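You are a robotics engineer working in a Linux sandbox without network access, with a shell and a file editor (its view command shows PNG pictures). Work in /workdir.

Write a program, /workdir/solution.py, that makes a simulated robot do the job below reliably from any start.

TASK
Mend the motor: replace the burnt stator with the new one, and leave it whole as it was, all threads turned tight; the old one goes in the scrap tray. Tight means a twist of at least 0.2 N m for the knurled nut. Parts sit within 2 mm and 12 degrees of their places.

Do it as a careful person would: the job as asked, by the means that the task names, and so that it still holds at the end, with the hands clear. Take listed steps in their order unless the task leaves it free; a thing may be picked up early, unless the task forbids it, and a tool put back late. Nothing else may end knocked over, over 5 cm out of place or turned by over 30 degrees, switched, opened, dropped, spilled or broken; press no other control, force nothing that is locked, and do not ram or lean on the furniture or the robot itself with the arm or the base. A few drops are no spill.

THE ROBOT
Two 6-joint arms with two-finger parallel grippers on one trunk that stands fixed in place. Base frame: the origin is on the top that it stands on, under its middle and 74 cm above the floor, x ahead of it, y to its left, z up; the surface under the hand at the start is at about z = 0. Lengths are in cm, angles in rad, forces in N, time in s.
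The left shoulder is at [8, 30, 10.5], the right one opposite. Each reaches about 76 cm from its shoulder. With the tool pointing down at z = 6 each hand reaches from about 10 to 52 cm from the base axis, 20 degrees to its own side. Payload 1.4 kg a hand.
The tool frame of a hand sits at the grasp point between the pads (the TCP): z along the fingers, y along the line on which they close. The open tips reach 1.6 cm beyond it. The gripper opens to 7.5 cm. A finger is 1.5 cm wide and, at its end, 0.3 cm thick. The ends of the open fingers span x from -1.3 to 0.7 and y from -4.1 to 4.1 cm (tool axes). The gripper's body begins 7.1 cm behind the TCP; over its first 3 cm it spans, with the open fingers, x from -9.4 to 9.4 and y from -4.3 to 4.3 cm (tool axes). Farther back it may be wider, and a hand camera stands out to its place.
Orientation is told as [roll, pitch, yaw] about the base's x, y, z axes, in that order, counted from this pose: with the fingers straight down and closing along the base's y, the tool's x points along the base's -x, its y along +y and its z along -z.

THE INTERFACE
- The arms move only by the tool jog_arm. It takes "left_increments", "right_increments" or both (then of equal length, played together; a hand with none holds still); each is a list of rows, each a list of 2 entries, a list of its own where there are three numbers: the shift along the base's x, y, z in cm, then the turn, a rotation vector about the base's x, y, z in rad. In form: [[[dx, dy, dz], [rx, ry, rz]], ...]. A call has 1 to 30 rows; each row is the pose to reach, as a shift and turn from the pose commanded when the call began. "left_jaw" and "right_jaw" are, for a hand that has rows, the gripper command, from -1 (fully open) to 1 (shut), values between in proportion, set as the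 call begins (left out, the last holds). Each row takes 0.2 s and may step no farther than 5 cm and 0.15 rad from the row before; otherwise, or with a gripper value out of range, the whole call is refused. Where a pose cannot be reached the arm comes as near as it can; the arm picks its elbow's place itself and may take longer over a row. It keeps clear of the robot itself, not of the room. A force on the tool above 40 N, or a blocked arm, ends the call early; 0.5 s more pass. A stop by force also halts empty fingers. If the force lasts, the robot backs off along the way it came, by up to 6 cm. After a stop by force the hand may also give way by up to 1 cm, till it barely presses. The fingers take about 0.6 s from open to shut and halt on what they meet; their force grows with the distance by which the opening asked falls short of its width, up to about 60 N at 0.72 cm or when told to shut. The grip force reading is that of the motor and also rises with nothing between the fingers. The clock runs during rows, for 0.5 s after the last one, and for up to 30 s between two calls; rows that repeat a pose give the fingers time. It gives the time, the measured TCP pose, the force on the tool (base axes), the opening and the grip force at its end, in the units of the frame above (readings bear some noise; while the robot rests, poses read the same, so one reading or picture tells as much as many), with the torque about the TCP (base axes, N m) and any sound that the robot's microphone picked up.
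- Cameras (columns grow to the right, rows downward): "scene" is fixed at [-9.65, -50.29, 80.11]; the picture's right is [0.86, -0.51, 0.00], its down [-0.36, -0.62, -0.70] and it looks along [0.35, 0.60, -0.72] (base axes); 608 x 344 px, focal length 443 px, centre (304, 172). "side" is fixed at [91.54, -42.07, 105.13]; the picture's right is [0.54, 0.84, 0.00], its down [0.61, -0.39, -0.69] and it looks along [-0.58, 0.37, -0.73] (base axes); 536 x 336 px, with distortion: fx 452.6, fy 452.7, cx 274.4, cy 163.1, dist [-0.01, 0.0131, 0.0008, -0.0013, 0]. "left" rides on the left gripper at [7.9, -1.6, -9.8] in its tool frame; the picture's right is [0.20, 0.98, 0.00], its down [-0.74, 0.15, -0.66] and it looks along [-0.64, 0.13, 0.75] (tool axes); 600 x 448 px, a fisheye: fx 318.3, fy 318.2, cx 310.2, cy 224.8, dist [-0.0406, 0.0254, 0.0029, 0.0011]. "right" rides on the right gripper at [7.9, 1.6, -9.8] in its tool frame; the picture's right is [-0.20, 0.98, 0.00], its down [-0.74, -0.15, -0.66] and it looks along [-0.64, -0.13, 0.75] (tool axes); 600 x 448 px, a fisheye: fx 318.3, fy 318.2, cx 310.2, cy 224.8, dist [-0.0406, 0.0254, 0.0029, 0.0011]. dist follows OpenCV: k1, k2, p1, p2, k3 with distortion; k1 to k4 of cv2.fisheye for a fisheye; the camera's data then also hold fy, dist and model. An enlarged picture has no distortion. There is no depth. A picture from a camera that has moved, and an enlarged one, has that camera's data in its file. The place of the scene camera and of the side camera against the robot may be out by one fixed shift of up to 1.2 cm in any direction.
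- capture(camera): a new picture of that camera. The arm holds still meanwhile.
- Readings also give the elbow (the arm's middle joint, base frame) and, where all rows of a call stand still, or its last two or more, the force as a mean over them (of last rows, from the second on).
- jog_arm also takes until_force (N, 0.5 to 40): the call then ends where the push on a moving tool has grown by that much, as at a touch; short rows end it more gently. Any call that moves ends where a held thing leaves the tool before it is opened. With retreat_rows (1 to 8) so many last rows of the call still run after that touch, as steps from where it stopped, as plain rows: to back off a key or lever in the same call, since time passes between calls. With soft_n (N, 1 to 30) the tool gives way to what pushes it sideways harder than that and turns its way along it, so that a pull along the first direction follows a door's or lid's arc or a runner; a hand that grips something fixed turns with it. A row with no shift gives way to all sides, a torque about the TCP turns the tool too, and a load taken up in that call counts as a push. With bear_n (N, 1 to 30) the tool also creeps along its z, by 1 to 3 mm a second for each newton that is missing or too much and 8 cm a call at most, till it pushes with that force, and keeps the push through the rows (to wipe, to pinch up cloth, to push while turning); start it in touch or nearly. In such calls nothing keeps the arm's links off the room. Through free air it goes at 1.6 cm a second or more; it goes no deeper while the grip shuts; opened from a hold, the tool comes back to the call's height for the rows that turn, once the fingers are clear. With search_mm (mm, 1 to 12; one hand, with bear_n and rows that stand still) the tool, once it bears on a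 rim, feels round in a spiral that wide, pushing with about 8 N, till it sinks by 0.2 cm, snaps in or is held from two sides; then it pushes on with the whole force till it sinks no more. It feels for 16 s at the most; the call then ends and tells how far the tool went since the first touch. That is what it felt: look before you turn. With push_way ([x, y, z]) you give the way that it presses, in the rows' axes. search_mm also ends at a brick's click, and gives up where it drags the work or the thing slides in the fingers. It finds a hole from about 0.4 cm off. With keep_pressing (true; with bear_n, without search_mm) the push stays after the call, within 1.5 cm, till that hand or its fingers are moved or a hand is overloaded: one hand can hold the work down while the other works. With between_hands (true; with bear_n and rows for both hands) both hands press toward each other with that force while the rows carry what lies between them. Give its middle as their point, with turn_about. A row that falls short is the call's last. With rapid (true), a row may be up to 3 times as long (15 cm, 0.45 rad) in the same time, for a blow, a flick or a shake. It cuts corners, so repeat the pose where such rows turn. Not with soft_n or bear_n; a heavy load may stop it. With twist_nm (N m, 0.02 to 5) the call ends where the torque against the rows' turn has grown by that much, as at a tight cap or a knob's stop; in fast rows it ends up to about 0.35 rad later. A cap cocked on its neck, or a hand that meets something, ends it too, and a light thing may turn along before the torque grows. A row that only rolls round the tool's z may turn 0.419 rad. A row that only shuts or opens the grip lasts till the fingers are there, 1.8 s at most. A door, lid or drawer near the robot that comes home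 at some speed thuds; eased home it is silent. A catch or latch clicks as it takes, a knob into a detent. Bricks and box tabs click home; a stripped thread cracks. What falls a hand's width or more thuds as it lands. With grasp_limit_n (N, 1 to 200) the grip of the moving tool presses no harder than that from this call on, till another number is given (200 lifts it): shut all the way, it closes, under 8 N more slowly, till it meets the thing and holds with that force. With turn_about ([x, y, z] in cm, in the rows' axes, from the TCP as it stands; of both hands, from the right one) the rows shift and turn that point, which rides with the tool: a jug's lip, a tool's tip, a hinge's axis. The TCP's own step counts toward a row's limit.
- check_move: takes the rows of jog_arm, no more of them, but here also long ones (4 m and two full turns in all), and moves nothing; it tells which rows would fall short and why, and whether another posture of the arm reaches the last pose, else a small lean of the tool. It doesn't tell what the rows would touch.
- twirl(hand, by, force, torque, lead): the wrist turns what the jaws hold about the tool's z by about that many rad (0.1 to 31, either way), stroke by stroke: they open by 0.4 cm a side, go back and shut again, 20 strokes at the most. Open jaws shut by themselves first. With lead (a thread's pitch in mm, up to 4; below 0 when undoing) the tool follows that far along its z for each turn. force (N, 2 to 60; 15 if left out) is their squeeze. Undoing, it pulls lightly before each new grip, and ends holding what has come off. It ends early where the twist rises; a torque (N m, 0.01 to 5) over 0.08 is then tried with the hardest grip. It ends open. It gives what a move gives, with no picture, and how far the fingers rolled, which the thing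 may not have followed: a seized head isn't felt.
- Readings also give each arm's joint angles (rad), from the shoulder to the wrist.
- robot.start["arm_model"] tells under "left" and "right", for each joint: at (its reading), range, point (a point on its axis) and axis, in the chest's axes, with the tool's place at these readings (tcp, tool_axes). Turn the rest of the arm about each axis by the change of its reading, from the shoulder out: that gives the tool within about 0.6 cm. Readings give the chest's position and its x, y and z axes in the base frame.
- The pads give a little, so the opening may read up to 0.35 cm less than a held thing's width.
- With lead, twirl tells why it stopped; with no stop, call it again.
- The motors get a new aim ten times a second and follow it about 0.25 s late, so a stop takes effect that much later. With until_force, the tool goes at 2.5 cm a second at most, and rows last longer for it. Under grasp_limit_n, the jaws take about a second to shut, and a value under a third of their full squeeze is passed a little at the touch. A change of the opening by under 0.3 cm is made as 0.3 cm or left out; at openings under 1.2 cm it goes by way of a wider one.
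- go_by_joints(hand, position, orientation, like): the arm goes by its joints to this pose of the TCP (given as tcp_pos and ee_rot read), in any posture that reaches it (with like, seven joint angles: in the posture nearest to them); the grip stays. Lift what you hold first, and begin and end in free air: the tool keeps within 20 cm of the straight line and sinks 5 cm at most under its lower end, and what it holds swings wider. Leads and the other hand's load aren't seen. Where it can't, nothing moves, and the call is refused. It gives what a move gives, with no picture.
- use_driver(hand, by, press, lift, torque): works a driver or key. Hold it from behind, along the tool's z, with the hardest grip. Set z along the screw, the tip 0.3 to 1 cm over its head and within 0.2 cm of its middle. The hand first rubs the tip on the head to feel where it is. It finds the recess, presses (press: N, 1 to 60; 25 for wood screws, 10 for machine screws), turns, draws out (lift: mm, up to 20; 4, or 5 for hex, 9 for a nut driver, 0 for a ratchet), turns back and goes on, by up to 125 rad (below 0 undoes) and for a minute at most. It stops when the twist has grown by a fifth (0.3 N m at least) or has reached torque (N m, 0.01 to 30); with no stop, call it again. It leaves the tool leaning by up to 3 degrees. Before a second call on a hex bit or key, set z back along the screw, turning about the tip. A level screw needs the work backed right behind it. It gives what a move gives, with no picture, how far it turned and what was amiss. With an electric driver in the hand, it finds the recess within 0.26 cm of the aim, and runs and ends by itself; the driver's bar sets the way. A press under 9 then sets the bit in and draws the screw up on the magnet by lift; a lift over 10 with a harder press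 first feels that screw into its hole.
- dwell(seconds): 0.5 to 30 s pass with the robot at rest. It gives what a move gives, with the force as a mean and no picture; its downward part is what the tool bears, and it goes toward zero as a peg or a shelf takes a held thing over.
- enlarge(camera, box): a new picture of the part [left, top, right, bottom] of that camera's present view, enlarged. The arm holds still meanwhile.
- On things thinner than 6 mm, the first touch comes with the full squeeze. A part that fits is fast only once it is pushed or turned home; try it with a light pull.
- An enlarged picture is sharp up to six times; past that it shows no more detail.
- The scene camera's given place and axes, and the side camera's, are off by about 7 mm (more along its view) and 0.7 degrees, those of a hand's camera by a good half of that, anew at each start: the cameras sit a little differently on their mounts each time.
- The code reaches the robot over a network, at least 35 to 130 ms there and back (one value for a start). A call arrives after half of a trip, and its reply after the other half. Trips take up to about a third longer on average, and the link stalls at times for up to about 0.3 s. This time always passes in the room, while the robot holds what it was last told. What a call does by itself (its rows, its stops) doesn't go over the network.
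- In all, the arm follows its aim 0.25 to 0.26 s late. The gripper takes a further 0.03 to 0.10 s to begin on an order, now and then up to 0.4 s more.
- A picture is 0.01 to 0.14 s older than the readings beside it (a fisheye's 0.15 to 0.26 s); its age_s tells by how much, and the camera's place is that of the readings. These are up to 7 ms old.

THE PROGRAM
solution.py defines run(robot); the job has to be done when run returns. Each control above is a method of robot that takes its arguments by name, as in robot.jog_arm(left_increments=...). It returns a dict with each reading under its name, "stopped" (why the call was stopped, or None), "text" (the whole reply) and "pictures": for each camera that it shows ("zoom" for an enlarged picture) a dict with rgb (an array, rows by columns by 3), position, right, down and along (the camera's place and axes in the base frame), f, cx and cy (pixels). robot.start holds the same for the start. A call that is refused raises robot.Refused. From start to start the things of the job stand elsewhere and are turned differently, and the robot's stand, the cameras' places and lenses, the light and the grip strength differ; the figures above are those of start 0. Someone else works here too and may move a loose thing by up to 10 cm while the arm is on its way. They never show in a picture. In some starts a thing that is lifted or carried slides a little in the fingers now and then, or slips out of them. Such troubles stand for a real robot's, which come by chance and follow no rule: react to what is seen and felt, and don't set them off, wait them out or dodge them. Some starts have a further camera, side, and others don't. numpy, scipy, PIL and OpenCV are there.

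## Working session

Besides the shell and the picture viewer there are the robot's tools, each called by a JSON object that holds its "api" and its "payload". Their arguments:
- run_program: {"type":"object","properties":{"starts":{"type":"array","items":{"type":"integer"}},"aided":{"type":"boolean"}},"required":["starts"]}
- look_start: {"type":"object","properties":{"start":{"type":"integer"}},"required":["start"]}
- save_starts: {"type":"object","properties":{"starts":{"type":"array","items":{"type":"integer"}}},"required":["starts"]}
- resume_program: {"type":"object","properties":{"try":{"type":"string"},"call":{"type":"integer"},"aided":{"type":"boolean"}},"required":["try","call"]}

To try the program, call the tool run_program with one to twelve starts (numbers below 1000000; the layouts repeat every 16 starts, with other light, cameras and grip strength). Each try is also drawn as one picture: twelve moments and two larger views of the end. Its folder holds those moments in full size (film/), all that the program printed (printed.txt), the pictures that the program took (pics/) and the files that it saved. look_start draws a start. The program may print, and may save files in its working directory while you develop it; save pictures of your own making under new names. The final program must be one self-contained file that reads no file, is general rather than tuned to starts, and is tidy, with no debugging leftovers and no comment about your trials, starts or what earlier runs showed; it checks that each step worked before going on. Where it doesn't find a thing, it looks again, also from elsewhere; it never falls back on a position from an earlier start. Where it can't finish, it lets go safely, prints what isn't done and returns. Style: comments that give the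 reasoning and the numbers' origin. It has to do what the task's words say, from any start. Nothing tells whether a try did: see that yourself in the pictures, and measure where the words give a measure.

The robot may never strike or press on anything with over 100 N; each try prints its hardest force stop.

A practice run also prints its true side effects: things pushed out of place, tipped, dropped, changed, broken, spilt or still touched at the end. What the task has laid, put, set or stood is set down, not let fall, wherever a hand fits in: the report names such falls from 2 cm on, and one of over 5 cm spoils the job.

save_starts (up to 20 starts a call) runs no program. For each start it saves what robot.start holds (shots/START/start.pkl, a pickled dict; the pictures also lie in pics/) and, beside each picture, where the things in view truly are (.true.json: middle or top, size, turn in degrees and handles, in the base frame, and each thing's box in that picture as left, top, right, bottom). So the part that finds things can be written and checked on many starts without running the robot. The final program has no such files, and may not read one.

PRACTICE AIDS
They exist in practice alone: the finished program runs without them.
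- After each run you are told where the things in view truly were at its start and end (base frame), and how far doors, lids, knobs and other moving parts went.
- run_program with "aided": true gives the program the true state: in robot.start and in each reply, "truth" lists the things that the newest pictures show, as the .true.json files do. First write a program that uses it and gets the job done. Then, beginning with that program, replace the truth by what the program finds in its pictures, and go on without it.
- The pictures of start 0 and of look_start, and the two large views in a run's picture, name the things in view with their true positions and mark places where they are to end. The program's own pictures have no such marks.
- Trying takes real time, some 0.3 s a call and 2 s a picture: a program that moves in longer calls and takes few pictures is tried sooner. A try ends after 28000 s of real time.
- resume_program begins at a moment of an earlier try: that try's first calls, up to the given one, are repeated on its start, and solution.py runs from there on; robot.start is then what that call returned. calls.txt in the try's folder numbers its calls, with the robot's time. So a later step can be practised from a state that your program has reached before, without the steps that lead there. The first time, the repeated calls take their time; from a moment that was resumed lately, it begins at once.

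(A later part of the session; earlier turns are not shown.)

```bash
cd /workdir; cat dev/src/30_hand.py dev/src/40_look.py
```

```text
# ---- The arms ----

# All grips lean outward by 10 degrees or more: straight down, the arm is stretched over the motor.
PITCHES = (0.17, 0.33, 0.5)
TRAVEL = 12.4  # fingertips at this height take the bell's rim 1 cm clear over the shaft
WIDE = 7.5


class Trouble(Exception):
    """A step cannot be done."""


class Slipped(Trouble):
    """A part has left the fingers."""


def stance(tips, yaw, pitch=PITCHES[0]):
    """The tool's pose with its fingertips at a point."""
    R = spin(yaw) @ rot([0, -pitch, 0]) @ DOWN
    return Pose(R, tips - R[:, 2] * FINGER)


def at_height(pose, z):
    return pose.raised(z - pose(UP * FINGER)[2])


class Hand:
    """One arm. Poses given to it and read from it are true ones: the difference to the motors'
    readings is learnt from pictures of the motor's plate."""

    def __init__(self, robot, side):
        self.robot, self.side = robot, side
        model, chest = robot.start["arm_model"][side], np.array(robot.start["chest position"])
        real = [i for i, axis in enumerate(model["axis"]) if any(axis)]
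        self.points, self.axes = np.array(model["point"])[real] + chest, unit(np.array(model["axis"])[real])
        self.at, self.limits = np.array(model["at"])[real], np.array(model["range"])[real]
        self.home = Pose(np.array(model["tool_axes"]).T, model["tcp"] + chest)
        self.base = self.points[0] * [1, 1, 0]
        self.take(robot.start)
        self.lens = View(robot.start["pictures"][side])
        self.mount = self.told = self.lens.pose.inv @ self.read  # the tool in the camera's frame
        # Shift and turn from the read pose to the true one. Gravity bends the arm in its own
        # plane, so in axes that swing with that plane they stay the same within 2 mm and 0.5 deg.
        self.error = np.zeros(6)
        self.lag = np.zeros(3)  # how far the command has run ahead of the reading since the start
        self.part = self.hold = None  # what it holds, and that part's pose in the tool's frame

    def take(self, reply):
        self.reply = reply
        self.read = Pose(Rotation.from_euler("xyz", reply[self.side + "_ee_rot"]).as_matrix() @ DOWN,
                         reply[self.side + "_tcp_pos"])
        self.opening = reply[self.side + "_opening"]

    def bearing(self, p):
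        return heading(p - self.base)

    def polar(self, bearing, radius, z):
        return self.base + spin(bearing) @ [radius, 0, z]

    def plane(self, p):
        return np.kron(np.eye(2), spin(self.bearing(p)))

    def true(self, read):
        return read.moved(self.plane(read.p) @ self.error)

    @property
    def pose(self):
        return self.true(self.read)

    def as_read(self, pose):
        return pose.moved(-self.plane(pose.p) @ self.error)

    def learn(self, view, camera):
        """Take note that the camera truly had this pose when it took the picture."""
        self.error = self.plane(view.read.p).T @ view.read.to(camera @ self.mount)
        view.pose = camera

    def kinematics(self, q):
        """Tool pose and Jacobian at joint angles q."""
        chain, points, axes = Pose(), [], []
        for point, axis, turn in zip(self.points, self.axes, q - self.at):
            points.append(chain(point))
            axes.append(chain.R @ axis)
            R = rot(axis * turn)
            chain = chain @ Pose(R, point - R @ point)
        tool = chain @ self.home
        return tool, np.vstack([np.cross(axes, tool.p - points).T, np.transpose(axes)])

    @lru_cache(None)
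    def slack(self, radius, z, turn, pitch):
        """How far (rad) the joints stay from their ends, and the elbow from stretching, with the
        fingertips this far out and the tool turned by so much from there. Below 0: out of reach."""
        goal, q = self.as_read(stance(self.polar(0, radius, z), turn, pitch)), self.at.copy()
        scale = np.array([1, 1, 1, 20, 20, 20.0])
        for _ in range(30):
            tool, J = self.kinematics(q)
            miss, J = tool.to(goal) * scale, J * scale[:, None]
            if np.linalg.norm(miss) < 0.02:
                return min((q - self.limits[:, 0]).min(), (self.limits[:, 1] - q).min(), q[2] - 0.45)
            step = np.linalg.solve(J.T @ J + 0.5 * np.eye(6), J.T @ miss)
            q = q + step * min(1, 0.5 / np.abs(step).max())
        return -1.0

    def jog(self, rows, opening=None, **options):
        """Play rows of shift and turn; tells why they were stopped, if they were."""
        if opening is not None:
            options[self.side + "_jaw"] = float(np.clip(1 - 2 * opening / WIDE, -1, 1))
        options[self.side + "_increments"] = [[list(map(float, row[:3])), list(map(float, row[3:]))] for row in rows]
        before = self.read.p
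        self.take(self.robot.jog_arm(**options))
        if not self.reply["stopped"]:
            self.lag = self.lag + rows[-1][:3] - (self.read.p - before)
        jog_note(self, rows, options)  #D
        if self.part and self.opening < 2 * self.part.radius - 0.9:
            part, self.part = self.part, None
            part.place = (self.pose @ self.hold).upright()
            raise Slipped(part.name + " slipped out of the fingers")
        return self.reply["stopped"]

    def shift(self, d, step=0.5):
        n = int(np.linalg.norm(d) / step) + 1
        return self.jog([np.r_[d, 0, 0, 0] * (i + 1) / n for i in range(n)])

    def follow(self, poses, start=None, step=3.0, turn=0.14, **options):
        """Pass through true poses. Rows count from the last command, so whatever the arm lags
        behind that is carried along, unless start says where the last command was aimed."""
        path = [self.as_read(start) if start else self.read]
        for goal in map(self.as_read, poses):
            first, d = path[-1], path[-1].to(goal)
            n = int(max(np.linalg.norm(d[:3]) / step, np.linalg.norm(d[3:]) / turn)) + 1
            path += [first.moved(d * (i + 1) / n) for i in range(n)]
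        for i in range(0, len(path) - 1, 30):
            if self.jog([path[i].to(p) for p in path[i + 1:i + 31]], **options):
                break
        return self.reply["stopped"]

    def settle(self, goal, within, tries=4):
        """Joint friction leaves the tool up to 3 mm short, so the rest is asked for again."""
        for _ in range(tries):
            miss = self.pose.to(goal)
            if np.linalg.norm(miss[:3]) < within and np.linalg.norm(miss[3:]) < within / 8:
                break
            self.follow([goal], step=1.5)
        return np.linalg.norm(goal.p - self.pose.p)

    def shut(self, part, force):
        """Close the fingers; tells whether they hold something as wide as the part."""
        self.jog([np.zeros(6)] * 2, 0, grasp_limit_n=force)
        return -0.45 < self.opening - 2 * part.radius < 0.25  # the pads give by up to 0.35

    def open(self, width):
        self.part = None
        self.jog([np.zeros(6)] * 2, min(width, WIDE))

    def picture(self, about=None, radius=0.0):
        """A picture of the hand's camera, enlarged round a ball if one is given."""
        camera = self.pose @ self.mount.inv
        if about is None:
            view = View(self.robot.capture(camera=self.side)["pictures"][self.side])
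        else:
            centre = camera.inv(about)
            half = np.clip(self.lens.f[0] * radius / np.linalg.norm(centre), 45, 200)
            u, v = np.clip(self.lens.pix(centre), half, np.array([self.lens.w, self.lens.h]) - half)
            box = [int(u - half), int(v - half), int(u + half), int(v + half)]
            view = View(self.robot.enlarge(camera=self.side, box=box)["pictures"]["zoom"])
        # The picture tells the camera's place by the joints as they are now; they creep a little.
        view.read = view.pose @ self.told
        self.read, self.lag = view.read, self.lag - (view.read.p - self.read.p)
        view.pose = self.pose @ self.mount.inv
        if about is None:
            for side in (-1, 1):
                view.black_out(self.mount(finger_points(self.opening, side)))
        return view

    def calibrate(self):
        """Find the fingers in the picture: the camera sits up to 9 mm from where it is said to."""
        view = self.picture(self.pose(UP * 0.8), 5.2)
        mount, agreement = match(view, lambda eye: finger_outline(self.opening, eye), [self.told], 1.3,
                                 (0.5, 0.006, 0.006), np.arange(0.91, 1.095, 0.01))
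        note("mount", self.side, mount.inv.p - self.told.inv.p, agreement)  #D
        if agreement > 0.8:
            self.mount = mount
        return agreement > 0.8


# ---- Getting about, and finding things ----

def about_one(reach, step):
    return 1 + np.arange(-round(reach / step), round(reach / step) + 1) * step


class Station:
    """Two hands at a bench: moves them clear of everything and finds things with their cameras."""

    def __init__(self, robot):
        self.left, self.right = self.hands = Hand(robot, "left"), Hand(robot, "right")
        self.nut, self.collar, self.bell, self.spacer, self.burnt, self.new = parts = make_parts()
        self.bench = Bench(parts, [hand.base for hand in self.hands])
        self.busy = None  # only one hand at a time leaves its first lookout

    def lookout(self, hand, index, yaw=None):
        """High poses near the arm's base, from its own side (0) to the middle of the table (3)."""
        bearing = (0.7 - 0.55 * index) * (1 if hand is self.left else -1)
        return stance(hand.polar(bearing, 22, 15.4), bearing if yaw is None else yaw, 0.1)

    def facing(self, hand, p, index):
        """A lookout with the hand turned towards a point."""
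        post = self.lookout(hand, index)
        return self.lookout(hand, index, post.yaw + np.clip(wrap(heading(p - post.p) - post.yaw), -1.3, 1.3))

    def nearest_lookouts(self, hand, p):
        return sorted(range(4), key=lambda index: apart(self.lookout(hand, index).p, p))

    def rest(self):
        if self.busy:
            self.travel(self.busy, self.lookout(self.busy, 0))
        self.busy = None

    def rise(self, hand):
        """Straight up to the travelling height; slowly, as a held part may be on the shaft."""
        top = at_height(hand.pose, TRAVEL)
        for _ in range(4):
            if hand.pose.p[2] > top.p[2] - 0.35:
                return
            hand.follow([top], step=0.6 if hand.part else 1.5)
        if hand.pose.p[2] < top.p[2] - 0.6:
            raise Trouble("the %s hand does not come up" % hand.side)

    def travel(self, hand, goal, opening=None):
        """Rise, and swing round the arm's base to above the goal."""
        if self.busy is not hand:
            self.rest()
        self.busy = hand
        self.rise(hand)
        goal = at_height(goal, max(TRAVEL, goal(UP * FINGER)[2]))

        def polar(pose):
            tips = pose(UP * FINGER)
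            return np.r_[hand.bearing(tips), apart(tips, hand.base), tips[2], wrap(pose.yaw - hand.bearing(tips)),
                         rotvec(spin(-pose.yaw) @ pose.R @ DOWN)]

        def posed(v):
            R = spin(v[0] + v[3]) @ rot(v[4:]) @ DOWN
            return Pose(R, hand.polar(*v[:3]) - R[:, 2] * FINGER)

        a, b = polar(hand.pose), polar(goal)
        # The leaflet is all that stands this high: the arm draws in as far as it takes to pass it.
        for radius in (99, 34, 30, 26, 22):
            corners = [a] + [np.r_[v[0], min(v[1], radius), v[2:]] for v in (a, b)] + [b]
            path = []
            for u, v in zip(corners, corners[1:]):
                d = np.abs(v - u)
                rows = int(np.ceil(max(np.hypot(d[0] * max(u[1], v[1]), d[1]) / 2.8, d[2] / 2.8,
                                       (d[0] + d[3] + d[4:].sum()) / 0.13)))
                path += map(posed, np.linspace(u, v, rows + 1)[1:])
            if not self.bench.motor or not path:
                break
            room = [self.bench.clearance(pose, hand.opening, hand.part) for pose in path]
            if min(room) > min(1.5, room[0], room[-1]) - 0.2:
                break
        stopped = hand.follow(path, opening=opening) if path else None
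        if stopped or hand.settle(goal, 0.5, 3) > 1.5:
            raise Trouble("the %s hand does not get to where it should: %s" % (hand.side, stopped))

    def survey(self, hand, indices):
        views = []
        for index in indices:
            self.travel(hand, self.lookout(hand, index), WIDE)
            if hand.mount is hand.told:
                hand.calibrate()
            views.append(hand.picture())
        if hand.mount is hand.told:
            raise Trouble("the %s camera does not show its fingers" % hand.side)
        return views

    def chart(self, hand, views):
        for view in views:
            view.pose = hand.true(view.read) @ hand.mount.inv
            self.bench.add(view)

    def motor_in(self, views):
        """Place the motor where the left arm's readings have it, and learn that arm's error."""
        hand, sightings = self.left, []
        turns = [quarter + d for quarter in (0, np.pi / 2) for d in np.arange(-0.12, 0.121, 0.04)]
        for view in views:
            view.pose = view.read @ hand.mount.inv
            for score, place in [c for c in plates_in(view) if apart(c[1].p, hand.base) < 46][:2]:
                T, agreement = match(view, motor_outline, [view.pose.inv @ place @ Pose(spin(t)) for t in turns],
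                                     2.0, (3, 0.15, 0.15), about_one(0.06, 0.03))
                note("motor?", place.p, score, agreement)  #D
                if agreement > 0.65:
                    sightings.append((score + agreement, view, T))
        if not sightings:
            return False
        sightings.sort(key=lambda s: -s[0])
        first = sightings[0][1].pose @ sightings[0][2]
        # The plate looks the same turned by half; its x axis is taken to point away from the robot.
        away = first.yaw + np.pi * (np.cos(first.yaw - heading(first.p)) < 0)
        pairs = []
        for _, view, T in sightings:
            seen = view.pose @ T
            if apart(seen.p, first.p) < 5 and abs(np.sin(seen.yaw - away)) < 0.15:
                pairs.append((view, (T @ Pose(spin(np.pi * (np.cos(seen.yaw - away) < 0)))).inv @ hand.mount))
        # The readings' places (good to 0.25 cm) and yaws (0.04 rad) both tell how the plate is turned.
        read = np.array([view.read.p for view, _ in pairs]) @ [1, 1j, 0]
        seen = np.array([tool.p for _, tool in pairs]) @ [1, 1j, 0]
        yaw = np.angle(np.vdot(seen - seen.mean(), read - read.mean()) / 0.25 ** 2
                       + sum(np.exp(1j * (view.read.yaw - tool.yaw)) for view, tool in pairs) / 0.04 ** 2)
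        middle = read.mean() - np.exp(1j * yaw) * seen.mean()
        self.bench.motor = Pose(spin(yaw), [middle.real, middle.imag, 0])
        hand.learn(pairs[0][0], self.bench.motor @ pairs[0][1] @ hand.mount.inv)
        note("motor", self.bench.motor.p, np.degrees(yaw), hand.error[:3], np.degrees(hand.error[3:]))  #D
        return True

    def sight(self, hand, first=False):
        """Learn the arm's present error from the motor's plate; good to about 0.3 mm from above it."""
        motor = self.bench.motor
        view = hand.picture(motor(UP * 3), 15) if apart(hand.pose.p, motor.p) > 16 else hand.picture()
        searches = [(0.8, [0], [1], (0.5, 0.02, 0.02)),
                    (2.0, [-0.03, 0, 0.03], about_one(0.04, 0.02), (1, 0.04, 0.04))]
        if first:
            searches = [(6.0, np.arange(-0.12, 0.121, 0.04), about_one(0.1, 0.025), (3, 0.12, 0.12))]
        for spread, turns, scales, sigma in searches:
            T, agreement = match(view, motor_outline if first else plate_outline,
                                 [view.pose.inv @ motor @ Pose(spin(t)) for t in turns], spread, sigma, scales)
            before = hand.pose  #D
            if agreement > 0.65:
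                hand.learn(view, motor @ T.inv)
            note("  sight", agreement, before.to(hand.pose)[:3], np.degrees(before.to(hand.pose)[3:]))  #D
            if agreement > 0.65:
                return True
        return False

    def look(self, hand, part, spread):
        """Measure a part that stands within spread (cm) of its place."""
        middle = part.place(UP * part.height / 2)
        view = hand.picture(middle, 1.4 * part.radius + spread + 0.3)
        guess = view.pose.inv @ part.place
        T, agreement = part.find(view, [guess], spread, (spread, 0.02, 0.2),
                                 about_one(min(0.7 * spread / np.linalg.norm(guess.p), 0.1), 0.012))
        seen = view.pose @ T
        note("  look", part.name, agreement, seen.p, np.degrees([seen.yaw, seen.lean]), truth(part))  #D
        if agreement > 0.55 and seen.lean < 0.12:
            part.place = seen.upright()
            return True
        return False

    def seek(self, part):
        """Find a part whose place is not known, or which is not there any more."""
        bench = self.bench
        last, part.place = part.place.p if part.place else bench.motor.p * [1, 0, 0], None
        note("SEEK", part.name)  #D
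        for between in (0, 0.5):
            for hand in sorted(self.hands, key=lambda hand: apart(hand.base, last) - 10 * (hand is self.left)):
                for index in self.nearest_lookouts(hand, last):
                    self.travel(hand, self.lookout(hand, index + between), WIDE)
                    view = hand.picture()
                    found = [(score, place) for z in (0, PLATE[2]) for score, place in parts_in(view, part, z)
                             if bench.could_stand(place)]
                    for _, place in sorted(found, key=lambda c: -c[0])[:3]:
                        part.place = Pose(spin(hand.bearing(place.p)), place.p)
                        if self.look(hand, part, 1.2):
                            return
                        part.place = None
        raise Trouble("the %s is not to be found" % part.name)

    def find_tray(self):
        """The best view of the whole tray from the lookouts, the nearest ones first."""
        last = self.bench.tray.p if self.bench.tray else self.bench.motor.p * [1, -1, 0]
        found = []
        for index in self.nearest_lookouts(self.right, last) + [1.5, 2.5]:
            self.travel(self.right, self.lookout(self.right, index))
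            found += trays_in(self.right.picture())
            score, place = max(found, key=lambda c: c[0], default=(0, None))
            note("tray", score, place and place.p, truth("scrap tray"))  #D
            if score > 0.8:
                break
        if score < 0.55:
            raise Trouble("the scrap tray is not to be found")
        self.bench.tray = place

    def get_bearings(self):
        """Find the motor, both arms' errors, the bare table, the new stator and the tray."""
        for hand in self.hands:
            # The hands begin beside the motor's top: first up, then back to the robot.
            hand.follow([hand.pose.moved(np.array([-1, 0, 3, 0, 0, 0])), self.lookout(hand, 0)], opening=WIDE)
        views = self.survey(self.left, range(4))
        if not self.motor_in(views):
            views += self.survey(self.left, (3.5, 2.5, 1.5, 0.5))
            if not self.motor_in(views):
                raise Trouble("the motor is not to be found")
        self.chart(self.left, views)
        motor = self.bench.motor
        for part in self.bench.parts:
            part.home = motor @ Pose(spin(np.pi), UP * part.seat)
            part.place = None if part is self.new else part.home
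        views = self.survey(self.right, range(4))
        for index in (3, 2, 3.5, 1):
            self.travel(self.right, self.facing(self.right, motor.p, index))
            if self.sight(self.right, first=True):
                break
        else:
            raise Trouble("the right hand does not see the motor")
        self.chart(self.right, views)
        self.find_tray()
        self.seek(self.new)
```

```bash
cd /workdir; cat dev/src/50_handle.py
```

```text
# ---- Picking up, carrying and setting down ----

# The hand is turned by so many twelfths against the part, which puts the pads on a stator's flats.
Grip = namedtuple("Grip", "hand twelfths pitch")
SQUEEZE = 35  # N; all parts are of metal


def tool_pose(part, place, grip):
    # A fingertip is 1.2 cm wide: leaning more, its lower corner would touch what the part stands on.
    lift = 0.6 * (np.sin(grip.pitch) - np.sin(PITCHES[0]))
    return place @ stance(UP * (part.grip + lift), grip.twelfths * np.pi / 6, grip.pitch)


def all_grips(hands, pitches=PITCHES):
    return [Grip(hand, k, pitch) for hand in hands for k in range(12) for pitch in pitches]


def all_ways_round(p):
    return [Pose(spin(k * np.pi / 6), p) for k in range(12)]


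def jaws_for(part):
    return min(2 * part.radius + 2, WIDE)


class Handler(Station):
    """Moves parts between the motor, the table and the tray."""

    def effort(self, part, place, grip):
        """How awkward it is to hold a part there, and straight above; infinite where it can't be done."""
        hand = grip.hand
        turn = wrap(place.yaw + grip.twelfths * np.pi / 6 - hand.bearing(place.p))
        radius = apart(place.p, hand.base)
        if abs(turn) > 1.85 or radius > 58:
            return np.inf
        slack = min(hand.slack(round(radius), z, round(turn * 8) / 8, grip.pitch)
                    for z in (round(place.p[2] + part.grip), TRAVEL))
        room = self.bench.clearance(tool_pose(part, place, grip), jaws_for(part), part) if slack > 0.05 else 0
        if room < 0.5:
            return np.inf
        return (0.25 * turn ** 2 + 3 * (grip.pitch - PITCHES[0])
                + 4 * max(0, 0.25 - slack) + 0.6 * max(0, 2.5 - room))

    def motor_grips(self, part):
        """The grips with which a part can be put in its place, with their efforts."""
        efforts = {grip: self.effort(part, part.home, grip) for grip in all_grips([self.left], PITCHES[:1])}
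        return {grip: effort for grip, effort in efforts.items() if effort < np.inf}

    def inspect(self, hand):
        """Measure how the held part sits in the fingers; it may have slid or swivelled."""
        part = hand.part
        view = hand.picture((hand.pose @ hand.hold)(UP * part.height / 2), 1.25 * part.radius + 0.9)
        for spread, swivels, reach in (0.4, [0], 0.02), (1.2, np.arange(-0.45, 0.46, 0.15), 0.08):
            pads = Pose(None, UP * 1.1)
            guesses = [hand.mount @ pads @ Pose(rot([0, s, 0])) @ pads.inv @ hand.hold for s in swivels]
            T, agreement = part.find(view, guesses, spread, (0.5, 0.06, 0.1), about_one(reach, 0.01))
            d = hand.hold.to(hand.mount.inv @ T)  #D
            note("  inspect", part.name, agreement, d[:3], np.degrees(d[3:]), (view.pose @ T).p, truth(part))  #D
            if agreement > 0.6:
                hand.hold = hand.mount.inv @ T
                return True
        return False

    def well_held(self, hand, grip):
        if not self.inspect(hand):
            return False
        off = hand.hold.to(tool_pose(hand.part, Pose(), grip).inv)
        return np.linalg.norm(off[:3]) < 0.45 and np.linalg.norm(off[3:]) < 0.15

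    def pick(self, part, grip):
        """Take a part and lift it; False if it does not stand as it was thought to."""
        hand, planned = grip.hand, part.place
        note("PICK", part.name, hand.side, grip[1:], planned.p)  #D
        self.travel(hand, tool_pose(part, planned, grip), jaws_for(part))
        if self.bench.on_motor(planned):
            self.sight(hand)
        # It is looked at from the travelling height, and again from just above it.
        for spread, above, within in (3.0, part.height - part.grip + 1.2, 0.25), (0.8, 0, 0.1):
            if not self.look(hand, part, spread):
                self.seek(part)
                return False
            if apart(part.place.p, planned.p) > 1.5 or abs(wrap(part.place.yaw - planned.yaw)) > 0.2:
                return False
            goal = tool_pose(part, part.place, grip).raised(above)
            hand.follow([Pose(goal.R, np.r_[goal.p[:2], hand.pose.p[2]]), goal], step=1.5)
            hand.settle(goal, within)
        if not hand.shut(part, SQUEEZE):
            hand.open(jaws_for(part))
            return False
        hand.part, hand.hold, part.place = part, hand.pose.inv @ part.place, None
        self.rise(hand)
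        return True

    def lower(self, hand, depth, press):
        """Go down by depth, unless the arm stays behind its command by press (cm; about 12 N each)
        before. Gives how far it has stayed behind."""
        free, floor = hand.lag[2], hand.pose.p[2] - depth
        while hand.pose.p[2] > floor + 0.05 and free - hand.lag[2] < press:
            if hand.shift(-UP * np.clip(hand.pose.p[2] - floor, 0.15, 0.6 * press)):
                break
        return free - hand.lag[2]

    def let_go(self, hand, pressed):
        """Take the push off, open, and note where the part stands."""
        part = hand.part
        hand.shift(UP * max(pressed - 0.15, 0))
        part.place = (hand.pose @ hand.hold).upright()
        hand.open(jaws_for(part) - 0.4)
        hand.shift(UP * (part.height + 1.5), 1.0)

    def set_down(self, hand, place, fit_for_it):
        """Stand the held part at a place, if a last look from above finds that fit for it."""
        part = hand.part
        note("SET", part.name, hand.side, place.p)  #D
        self.travel(hand, place @ hand.hold.inv)
        view = hand.picture()
        if not fit_for_it(view, apart(GRID, place.p) < part.radius + 1):
            return False
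        self.inspect(hand)
        # Away from the motor the arm's height is known to 5 mm; the last of the way is felt.
        goal = place @ hand.hold.inv
        hand.follow([goal.raised(2.2)], step=2.0)
        hand.follow([goal.raised(1.0)], step=0.6)
        pressed = self.lower(hand, hand.pose.p[2] - goal.p[2] + 1.2, 0.4)
        if hand.pose.p[2] > goal.p[2] + 0.6:
            pressed += self.lower(hand, hand.pose.p[2] - goal.p[2] + 1.2, 0.4)
        note("  down", hand.pose.p[2] - goal.p[2], pressed)  #D
        if pressed < 0.35 or hand.pose.p[2] > goal.p[2] + 0.9:
            return False
        self.let_go(hand, pressed)
        if not self.look(hand, part, 1.0):
            self.seek(part)
        return True

    def park(self, grip, wanted):
        """Stand the held part on the table where it can be taken again with one of the wanted grips."""
        hand, bench = grip.hand, self.bench
        part, takers = hand.part, {g.hand for g in wanted}
        # Failing that, any grip of the same hand is a step forward.
        wanted = {g: wanted.get(g, 5) for g in all_grips(takers)}

        def bare(view, cells):
            return table_marks(view)[2][cells].mean() < 0.04

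        for _ in range(6):
            spots = bench.spots(part)
            # Best near the motor and in the middle of the reach, but off the strip both hands share.
            costs = sum(((apart(spots, h.base) - 28) / 14) ** 2 for h in takers | {hand})
            costs += 0.04 * apart(spots, bench.motor.p) + 0.5 * (apart(spots, self.right.base) < 48)
            least, best = np.inf, None
            for i in np.argsort(costs):
                if costs[i] >= least:
                    break
                for place in all_ways_round(spots[i]):
                    cost = costs[i] + self.effort(part, place, grip)
                    for g, then in wanted.items():
                        if cost + then < least and cost + then + self.effort(part, place, g) < least:
                            least, best = cost + then + self.effort(part, place, g), place
            if best is None:
                break
            if self.set_down(hand, best, bare):
                return
            bench.cover(best.p, 3)
        raise Trouble("there is no room for the " + part.name)

    def fetch(self, part, wanted):
        """Get a part into a hand with one of the wanted grips, by way of the table if need be."""
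        for _ in range(8):
            efforts = {g: self.effort(part, part.place, g) + wanted.get(g, 5) for g in all_grips(self.hands)}
            grip = min(efforts, key=efforts.get)
            if efforts[grip] == np.inf:
                raise Trouble("the %s lies where no hand gets at it" % part.name)
            if self.pick(part, grip):
                if grip in wanted and self.well_held(grip.hand, grip):
                    return grip
                self.park(grip, wanted)
        raise Trouble("no good hold on the " + part.name)
```

```bash
cd /workdir; cat dev/src/60_job.py
```

```text
# ---- The job ----

LEAD = 0.125 / (2 * np.pi)  # cm that the nut travels for each rad
TWIST = 0.4  # N m: twice what is asked, as the torque is only reckoned from the motors


class Job(Handler):

    def persist(self, step, part):
        """Do a step until it has worked; a part that slips out is looked for and taken up again."""
        for _ in range(6):
            try:
                if step(part):
                    return
            except Slipped as slip:
                note("SLIPPED", slip)  #D
                self.recover(part)
        raise Trouble("%s does not work out for the %s" % (step.__name__.replace("_", " "), part.name))

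    def recover(self, part):
        hand = self.busy
        hand.open(jaws_for(part))
        self.rise(hand)
        if apart(part.place.p, self.bench.motor.p) < 2:
            self.sight(hand)
            part.place = part.home
            if self.look(hand, part, 1.5):
                return
        self.seek(part)

    def measure(self, hand):
        """Where the held part is."""
        if not (self.sight(hand) and self.inspect(hand)):
            note("MEASURE FAILED")  #D
        return hand.pose @ hand.hold

    def aim(self, hand, z):
        """Bring the held part down to the height z, centred and upright over the shaft."""
        home = hand.part.home
        for i in range(14):
            now = self.measure(hand)
            note("  aim", z, now.p - home.p * [1, 1, 0], np.degrees(now.to(home)[3:]))  #D
            # The chamfers take up 0.2 cm; the longer it takes, the more of that is used.
            if now.p[2] < z + 0.2 and apart(now.p, home.p) < 0.05 + 0.007 * i and now.lean < 0.012 + 0.001 * i:
                return
            goal = Pose(home.R, np.r_[home.p[:2], z + 0.45 * max(now.p[2] - z - 0.1, 0)])
            hand.follow([goal @ hand.hold.inv], step=0.8)

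    def slip_on(self, hand):
        """Lower the held part along the shaft; tells whether it has come to rest on its seat."""
        part = hand.part
        for gate in part.gates:
            for attempt in range(4):
                self.aim(hand, gate + 0.3)
                pressed = self.lower(hand, (hand.pose @ hand.hold).p[2] - gate + 0.6, 0.6 + 0.2 * attempt)
                note("  gate", gate, (hand.pose @ hand.hold).p[2], pressed)  #D
                if (hand.pose @ hand.hold).p[2] < gate - 0.45:
                    break
                hand.shift(UP * (pressed + 0.8))
            else:
                return False
        pressed = 0
        for _ in range(3):
            pressed += self.lower(hand, (hand.pose @ hand.hold).p[2] - part.seat + 1, 0.7)
            z = self.measure(hand).p[2]
            note("  seat", z - part.seat, pressed)  #D
            if z < part.seat + 0.1:
                self.let_go(hand, pressed)
                return True
        hand.shift(UP * pressed)
        return False

    def seated(self, part):
        """Look whether a part is in its place: within 1.2 mm in height and, if keyed, 8 degrees."""
        hand = self.left
        part.place = part.home
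        self.sight(hand)
        if not self.look(hand, part, 1.0):
            self.seek(part)
            return False
        note("SEATED?", part.name, part.place.p - part.home.p, np.degrees(wrap(part.place.yaw - part.home.yaw)))  #D
        return abs(part.place.p[2] - part.seat) < 0.12 and abs(wrap(part.place.yaw - part.home.yaw)) < 0.14

    def take_off(self, part):
        if self.bench.on_motor(part.place):
            wanted = self.motor_grips(part)
            grip = self.fetch(part, wanted)
            self.park(grip, self.tray_grips() if part is self.burnt else wanted)
        return not self.bench.on_motor(part.place)

    def put_on(self, part):
        wanted = self.motor_grips(part)
        grip = self.fetch(part, wanted)
        note("PUT ON", part.name)  #D
        self.travel(self.left, part.home @ self.left.hold.inv)
        if not self.slip_on(self.left):
            self.park(grip, wanted)
            return False
        return self.seated(part)

    def find_key(self):
        """The burnt stator's dot shows on which of the plate's sides the key is."""
        hand, motor = self.left, self.bench.motor
        for turn in (0, 0.7, -0.7):
            self.travel(hand, stance(motor.p, hand.bearing(motor.p) + turn), WIDE)
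            self.sight(hand)
            if self.look(hand, self.burnt, 1.0):
                quarters = round(wrap(self.burnt.place.yaw - motor.yaw) / (np.pi / 2))
                self.burnt.home = self.new.home = motor @ Pose(spin(quarters * np.pi / 2), UP * self.new.seat)
                return
        raise Trouble("the burnt stator is not to be seen")

    def tray_places(self):
        floor = [self.bench.tray([x, y, 0.4]) for x, y in ((0, 0), (2, 0), (-2, 0), (0, 1.3), (0, -1.3))]
        return [(0.3 * apart(p, floor[0]), place) for p in floor for place in all_ways_round(p)]

    def tray_grips(self):
        """It may stand any way round in the tray, so only the hand and its lean matter."""
        efforts = {(hand, pitch): min(cost + self.effort(self.burnt, place, Grip(hand, 0, pitch))
                                      for cost, place in self.tray_places())
                   for hand in [self.right] for pitch in PITCHES}
        grips = {g: efforts[g.hand, g.pitch] for g in all_grips([self.right]) if efforts[g.hand, g.pitch] < np.inf}
        if not grips:
            raise Trouble("the scrap tray is out of reach")
        return grips

    def throw_out(self, part):
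        def red(view, cells):
            image = overhead(view, 0.4)
            seen = cells & (image.mean(2) > 0)
            return seen.any() and (tint(image)[seen][:, 0] > 0.3).mean() > 0.9

        grip = self.fetch(part, self.tray_grips())
        for _ in range(3):
            self.find_tray()
            cost, place = min(((cost + self.effort(part, place, grip), place) for cost, place in self.tray_places()),
                              key=lambda c: c[0])
            if cost == np.inf:
                break
            if self.set_down(grip.hand, place, red):
                view = grip.hand.picture()
                rim = np.abs(apart(GRID, part.place.p) - part.radius - 0.6) < 0.3
                note("IN TRAY", (tint(overhead(view, 0.4))[rim][:, 0] > 0.3).mean())  #D
                return (np.abs(self.bench.tray.inv(part.place.p)[:2]) < TRAY[:2] - 1).all()
        self.park(grip, self.tray_grips())
        return False

    def swing(self):
        """Half of the widest stroke that the wrist can make round the nut."""
        radius = round(apart(self.bench.motor.p, self.left.base))
        for half in (1.625, 1.5, 1.25, 1.0):
            if all(self.left.slack(radius, z, s * half, PITCHES[0]) > 0.06 for s in (-1, 1) for z in (9, TRAVEL)):
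                return half
        return 0.75

    def turn_nut(self, angle, **options):
        """Swing the hand round the shaft, following the thread."""
        hand, axis = self.left, Pose(None, self.bench.motor.p)
        return hand.follow([axis @ Pose(spin(a), UP * LEAD * a) @ axis.inv @ hand.pose
                            for a in np.linspace(0, angle, int(abs(angle) / 0.135) + 2)[1:]], **options)

    def grip_nut(self, end):
        """Shut the fingers on the nut, with the hand at one end (1 or -1) of its stroke."""
        hand, nut, motor = self.left, self.nut, self.bench.motor
        yaw = hand.bearing(motor.p) + end * self.swing()
        goal = stance(motor(UP * (nut.place.p[2] + nut.grip)), yaw)
        if apart(hand.pose(UP * FINGER), motor.p) > 0.8 or self.busy is not hand:
            self.travel(hand, goal, jaws_for(nut))
        else:
            back = wrap(yaw - hand.bearing(motor.p)) - wrap(hand.pose.yaw - hand.bearing(motor.p))
            tips = motor(UP * hand.pose(UP * FINGER)[2])
            hand.follow([stance(tips, yaw - a) for a in np.linspace(back, 0, int(abs(back) / 0.135) + 2)[1:]])
        self.sight(hand)
        if not self.look(hand, nut, 0.8):
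            return False
        goal = stance(motor(UP * (nut.place.p[2] + nut.grip)), yaw)
        hand.settle(goal, 0.12)
        if not hand.shut(nut, 45):
            hand.open(jaws_for(nut))
            return False
        nut.place = Pose(spin(yaw), motor(UP * nut.place.p[2]))
        hand.hold = hand.pose.inv @ nut.place
        return True

    def nut_comes_away(self):
        """Pull lightly: on its thread the nut gives under 1 mm, a free one comes along."""
        hand = self.left
        z = hand.pose.p[2]
        hand.shift(UP * 0.8, 0.3)
        if 0.15 < hand.pose.p[2] - z < 0.45:
            hand.shift(UP * 0.4, 0.3)
            hand.shift(-UP * 0.4 * (hand.pose.p[2] - z < 0.45))
        note("  pull", hand.pose.p[2] - z)  #D
        if hand.pose.p[2] - z > 0.45:
            return True
        hand.shift(-UP * 0.8, 0.3)
        return False

    def unscrew(self, nut):
        hand = self.left
        # It takes about six turns.
        for _ in range(int(45 / self.swing())):
            if not self.bench.on_motor(nut.place):
                return True
            if not self.grip_nut(-1):
                self.recover(nut)
                continue
            self.turn_nut(2 * self.swing())
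            if self.nut_comes_away():
                # Put back the way it came off, it meets the thread's start at once.
                nut.home = Pose(spin(hand.pose.yaw), nut.home.p)
                hand.part, hand.hold, nut.place = nut, hand.pose.inv @ (hand.pose @ hand.hold).upright(), None
                self.rise(hand)
                grip = Grip(hand, 0, PITCHES[0])
                self.park(grip, {grip: 0})
                return True
            hand.open(jaws_for(nut))
        return False

    def start_nut(self, nut):
        """Set the nut on the shaft's tip and turn it until the thread holds it."""
        hand, grip = self.left, Grip(self.left, 0, PITCHES[0])
        nut.home = Pose(spin(hand.bearing(nut.home.p) + self.swing()), nut.home.p)
        self.fetch(nut, {grip: 0})
        note("START NUT")  #D
        for _ in range(3):
            self.travel(hand, nut.home @ hand.hold.inv)
            self.aim(hand, TIP + 0.3)
            pressed = self.lower(hand, 1.2, 0.4)
            note("  rests", self.measure(hand).p, pressed)  #D
            for _ in range(4):
                self.turn_nut(-self.swing() / 2, twist_nm=TWIST)
                note("  turned", self.measure(hand).p)  #D
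            hand.shift(UP * pressed)
            if not self.nut_comes_away():
                nut.place = (hand.pose @ hand.hold).upright()
                hand.open(jaws_for(nut))
                return True
        self.park(grip, {grip: 0})
        return False

    def tighten(self, nut):
        hand = self.left
        for _ in range(int(45 / self.swing())):
            if not self.grip_nut(1):
                return False
            stopped = self.turn_nut(-2 * self.swing(), twist_nm=TWIST)
            twist = self.left.robot.dwell(seconds=0.5)[hand.side + "_wrist_torque"][2]
            note("TWIST", stopped, twist, nut.place.p[2])  #D
            hand.open(jaws_for(nut))
            if stopped and nut.place.p[2] < nut.seat + 0.15:
                return True
        return False

    def steps(self):
        """What has to be done, in its order."""
        nut, collar, bell, spacer, burnt, new = self.bench.parts
        yield "find the things", self.get_bearings
        yield "unscrew the nut", lambda: self.persist(self.unscrew, nut)
        for part in collar, bell, spacer:
            yield "take off the " + part.name, lambda part=part: self.persist(self.take_off, part)
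        yield "find the key", self.find_key
        yield "take off the burnt stator", lambda: self.persist(self.take_off, burnt)
        yield "put the burnt stator in the tray", lambda: self.persist(self.throw_out, burnt)
        for part in new, spacer, bell, collar:
            yield "put on the " + part.name, lambda part=part: self.persist(self.put_on, part)
        yield "start the nut", lambda: self.persist(self.start_nut, nut)
        yield "tighten the nut", lambda: self.persist(self.tighten, nut)

    def stand_back(self):
        """Put down what is still held, and take the hands away."""
        hand = self.busy
        if hand and hand.part:
            grip = Grip(hand, round(-hand.hold.yaw / (np.pi / 6)) % 12, PITCHES[0])
            self.park(grip, {grip: 0})
        elif hand:
            hand.open(max(hand.opening, 5))
        self.rest()


def run(robot):
    robot = Spy(robot)  #D
    job = Job(robot)
    steps = list(job.steps())
    steps = dev_steps(job, steps)  #D
    try:
        while steps:
            note("STEP", steps[0][0])  #D
            steps[0][1]()
            steps.pop(0)
            dev_save(job, len(steps))  #D
    except (Trouble, robot.Refused) as trouble:
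        print("Stopped: %s. Not done: %s." % (trouble, "; ".join(name for name, _ in steps)))
    try:
        job.stand_back()
    except (Trouble, robot.Refused) as trouble:
        print("The hands are not clear: %s." % trouble)
```

{"api": "run_program", "payload": {"starts": [2,5,9], "aided": true}}

```text
start 2: the program ran to its end; ended at 405 s after 323 calls; force stops 0; side effects: none; picture: runs/011_start2/film.png
truly, at the start (base frame, cm): new stator middle [37.8, 5.7, 1.1], turned -178.0 degrees; brass spacer middle [36.0, 18.0, 7.0], turned -90.0 degrees; purple rotor bell middle [36.0, 18.0, 6.1], turned -90.0 degrees; red collar middle [36.0, 18.0, 8.7], turned -90.0 degrees; knurled nut middle [36.0, 18.0, 9.8], turned -90.0 degrees; burnt stator middle [36.0, 18.0, 5.4], turned -90.0 degrees; mend scrap top [35.7, -16.4, 0.4], turned -79.0 degrees; leaflet middle [57.1, 33.0, 13.3], turned -93.0 degrees; scrap tray middle [35.7, -16.4, 1.1], turned -79.0 degrees
truly, at the end (base frame, cm): new stator middle [37.8, 5.7, 1.1], turned -178.0 degrees; brass spacer middle [36.0, 18.0, 7.0], turned -90.0 degrees; purple rotor bell middle [29.7, 40.3, 2.2], turned -30.0 degrees; red collar middle [23.4, 15.1, 0.5], turned -119.0 degrees; knurled nut middle [33.7, 32.1, 0.7], turned -86.0 degrees; burnt stator middle [36.0, 18.0, 5.4], turned -90.0 degrees; mend scrap top [35.7, -16.4, 0.4], turned -79.0 degrees; scrap tray middle [35.7, -16.4, 1.1], turned -79.0 degrees; leaflet middle [57.1, 33.0, 13.3], turned -93.0 degrees
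Stopped: the spacer is not to be found. Not done: take off the spacer; find the key; take off the burnt stator; put the burnt stator in the tray; put on the new stator; put on the spacer; put on the bell; put on the collar; start the nut; tighten the nut.

start 5: the program ran to its end; ended at 337 s after 248 calls; force stops 0; side effects: none; picture: runs/011_start5/film.png
truly, at the start (base frame, cm): new stator middle [37.3, 4.8, 1.1], turned 90.0 degrees; brass spacer middle [36.0, 18.0, 7.0], turned -90.0 degrees; purple rotor bell middle [36.0, 18.0, 6.1], turned -90.0 degrees; red collar middle [36.0, 18.0, 8.7], turned -90.0 degrees; knurled nut middle [36.0, 18.0, 9.8], turned -90.0 degrees; burnt stator middle [36.0, 18.0, 5.4], turned -90.0 degrees; mend scrap top [37.9, -10.3, 0.4], turned -8.0 degrees; leaflet middle [56.2, 24.2, 13.3], turned -91.0 degrees; scrap tray middle [37.9, -10.3, 1.1], turned -8.0 degrees
truly, at the end (base frame, cm): new stator middle [37.3, 4.8, 1.1], turned 90.0 degrees; purple rotor bell middle [36.0, 18.0, 6.2], turned -90.0 degrees; red collar middle [36.0, 18.0, 8.8], turned -90.0 degrees; knurled nut middle [33.5, 32.0, 0.7], turned -85.0 degrees; burnt stator middle [36.0, 18.0, 5.4], turned -90.0 degrees; mend scrap top [37.9, -10.3, 0.4], turned -8.0 degrees; leaflet middle [56.2, 24.2, 13.3], turned -91.0 degrees; scrap tray middle [37.9, -10.3, 1.1], turned -8.0 degrees
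Stopped: the collar is not to be found. Not done: take off the collar; take off the bell; take off the spacer; find the key; take off the burnt stator; put the burnt stator in the tray; put on the new stator; put on the spacer; put on the bell; put on the collar; start the nut; tighten the nut.

start 9: the program ran to its end; ended at 393 s after 320 calls; force stops 0; side effects: none; picture: runs/011_start9/film.png
truly, at the start (base frame, cm): new stator middle [20.8, 5.6, 1.1], turned -82.0 degrees; brass spacer middle [31.0, 13.0, 7.0], turned -90.0 degrees; purple rotor bell middle [31.0, 13.0, 6.1], turned -90.0 degrees; red collar middle [31.0, 13.0, 8.7], turned -90.0 degrees; knurled nut middle [31.0, 13.0, 9.8], turned -90.0 degrees; burnt stator middle [31.0, 13.0, 5.4], turned -90.0 degrees; mend scrap top [30.6, -9.0, 0.4], turned -125.0 degrees; leaflet middle [55.6, 20.4, 13.3], turned -89.0 degrees; scrap tray middle [30.6, -9.0, 1.1], turned -125.0 degrees
truly, at the end (base frame, cm): new stator middle [20.8, 5.6, 1.1], turned -82.0 degrees; brass spacer middle [31.0, 13.0, 7.0], turned -90.0 degrees; purple rotor bell middle [29.7, 42.3, 2.2], turned -33.0 degrees; red collar middle [34.0, 34.2, 0.5], turned -60.0 degrees; knurled nut middle [34.0, 25.9, 0.7], turned -93.0 degrees; burnt stator middle [31.0, 13.0, 5.4], turned -90.0 degrees; mend scrap top [30.6, -9.0, 0.4], turned -125.0 degrees; scrap tray middle [30.6, -9.0, 1.1], turned -125.0 degrees; leaflet middle [55.6, 20.4, 13.3], turned -89.0 degrees
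Stopped: the spacer is not to be found. Not done: take off the spacer; find the key; take off the burnt stator; put the burnt stator in the tray; put on the new stator; put on the spacer; put on the bell; put on the collar; start the nut; tighten the nut.
```

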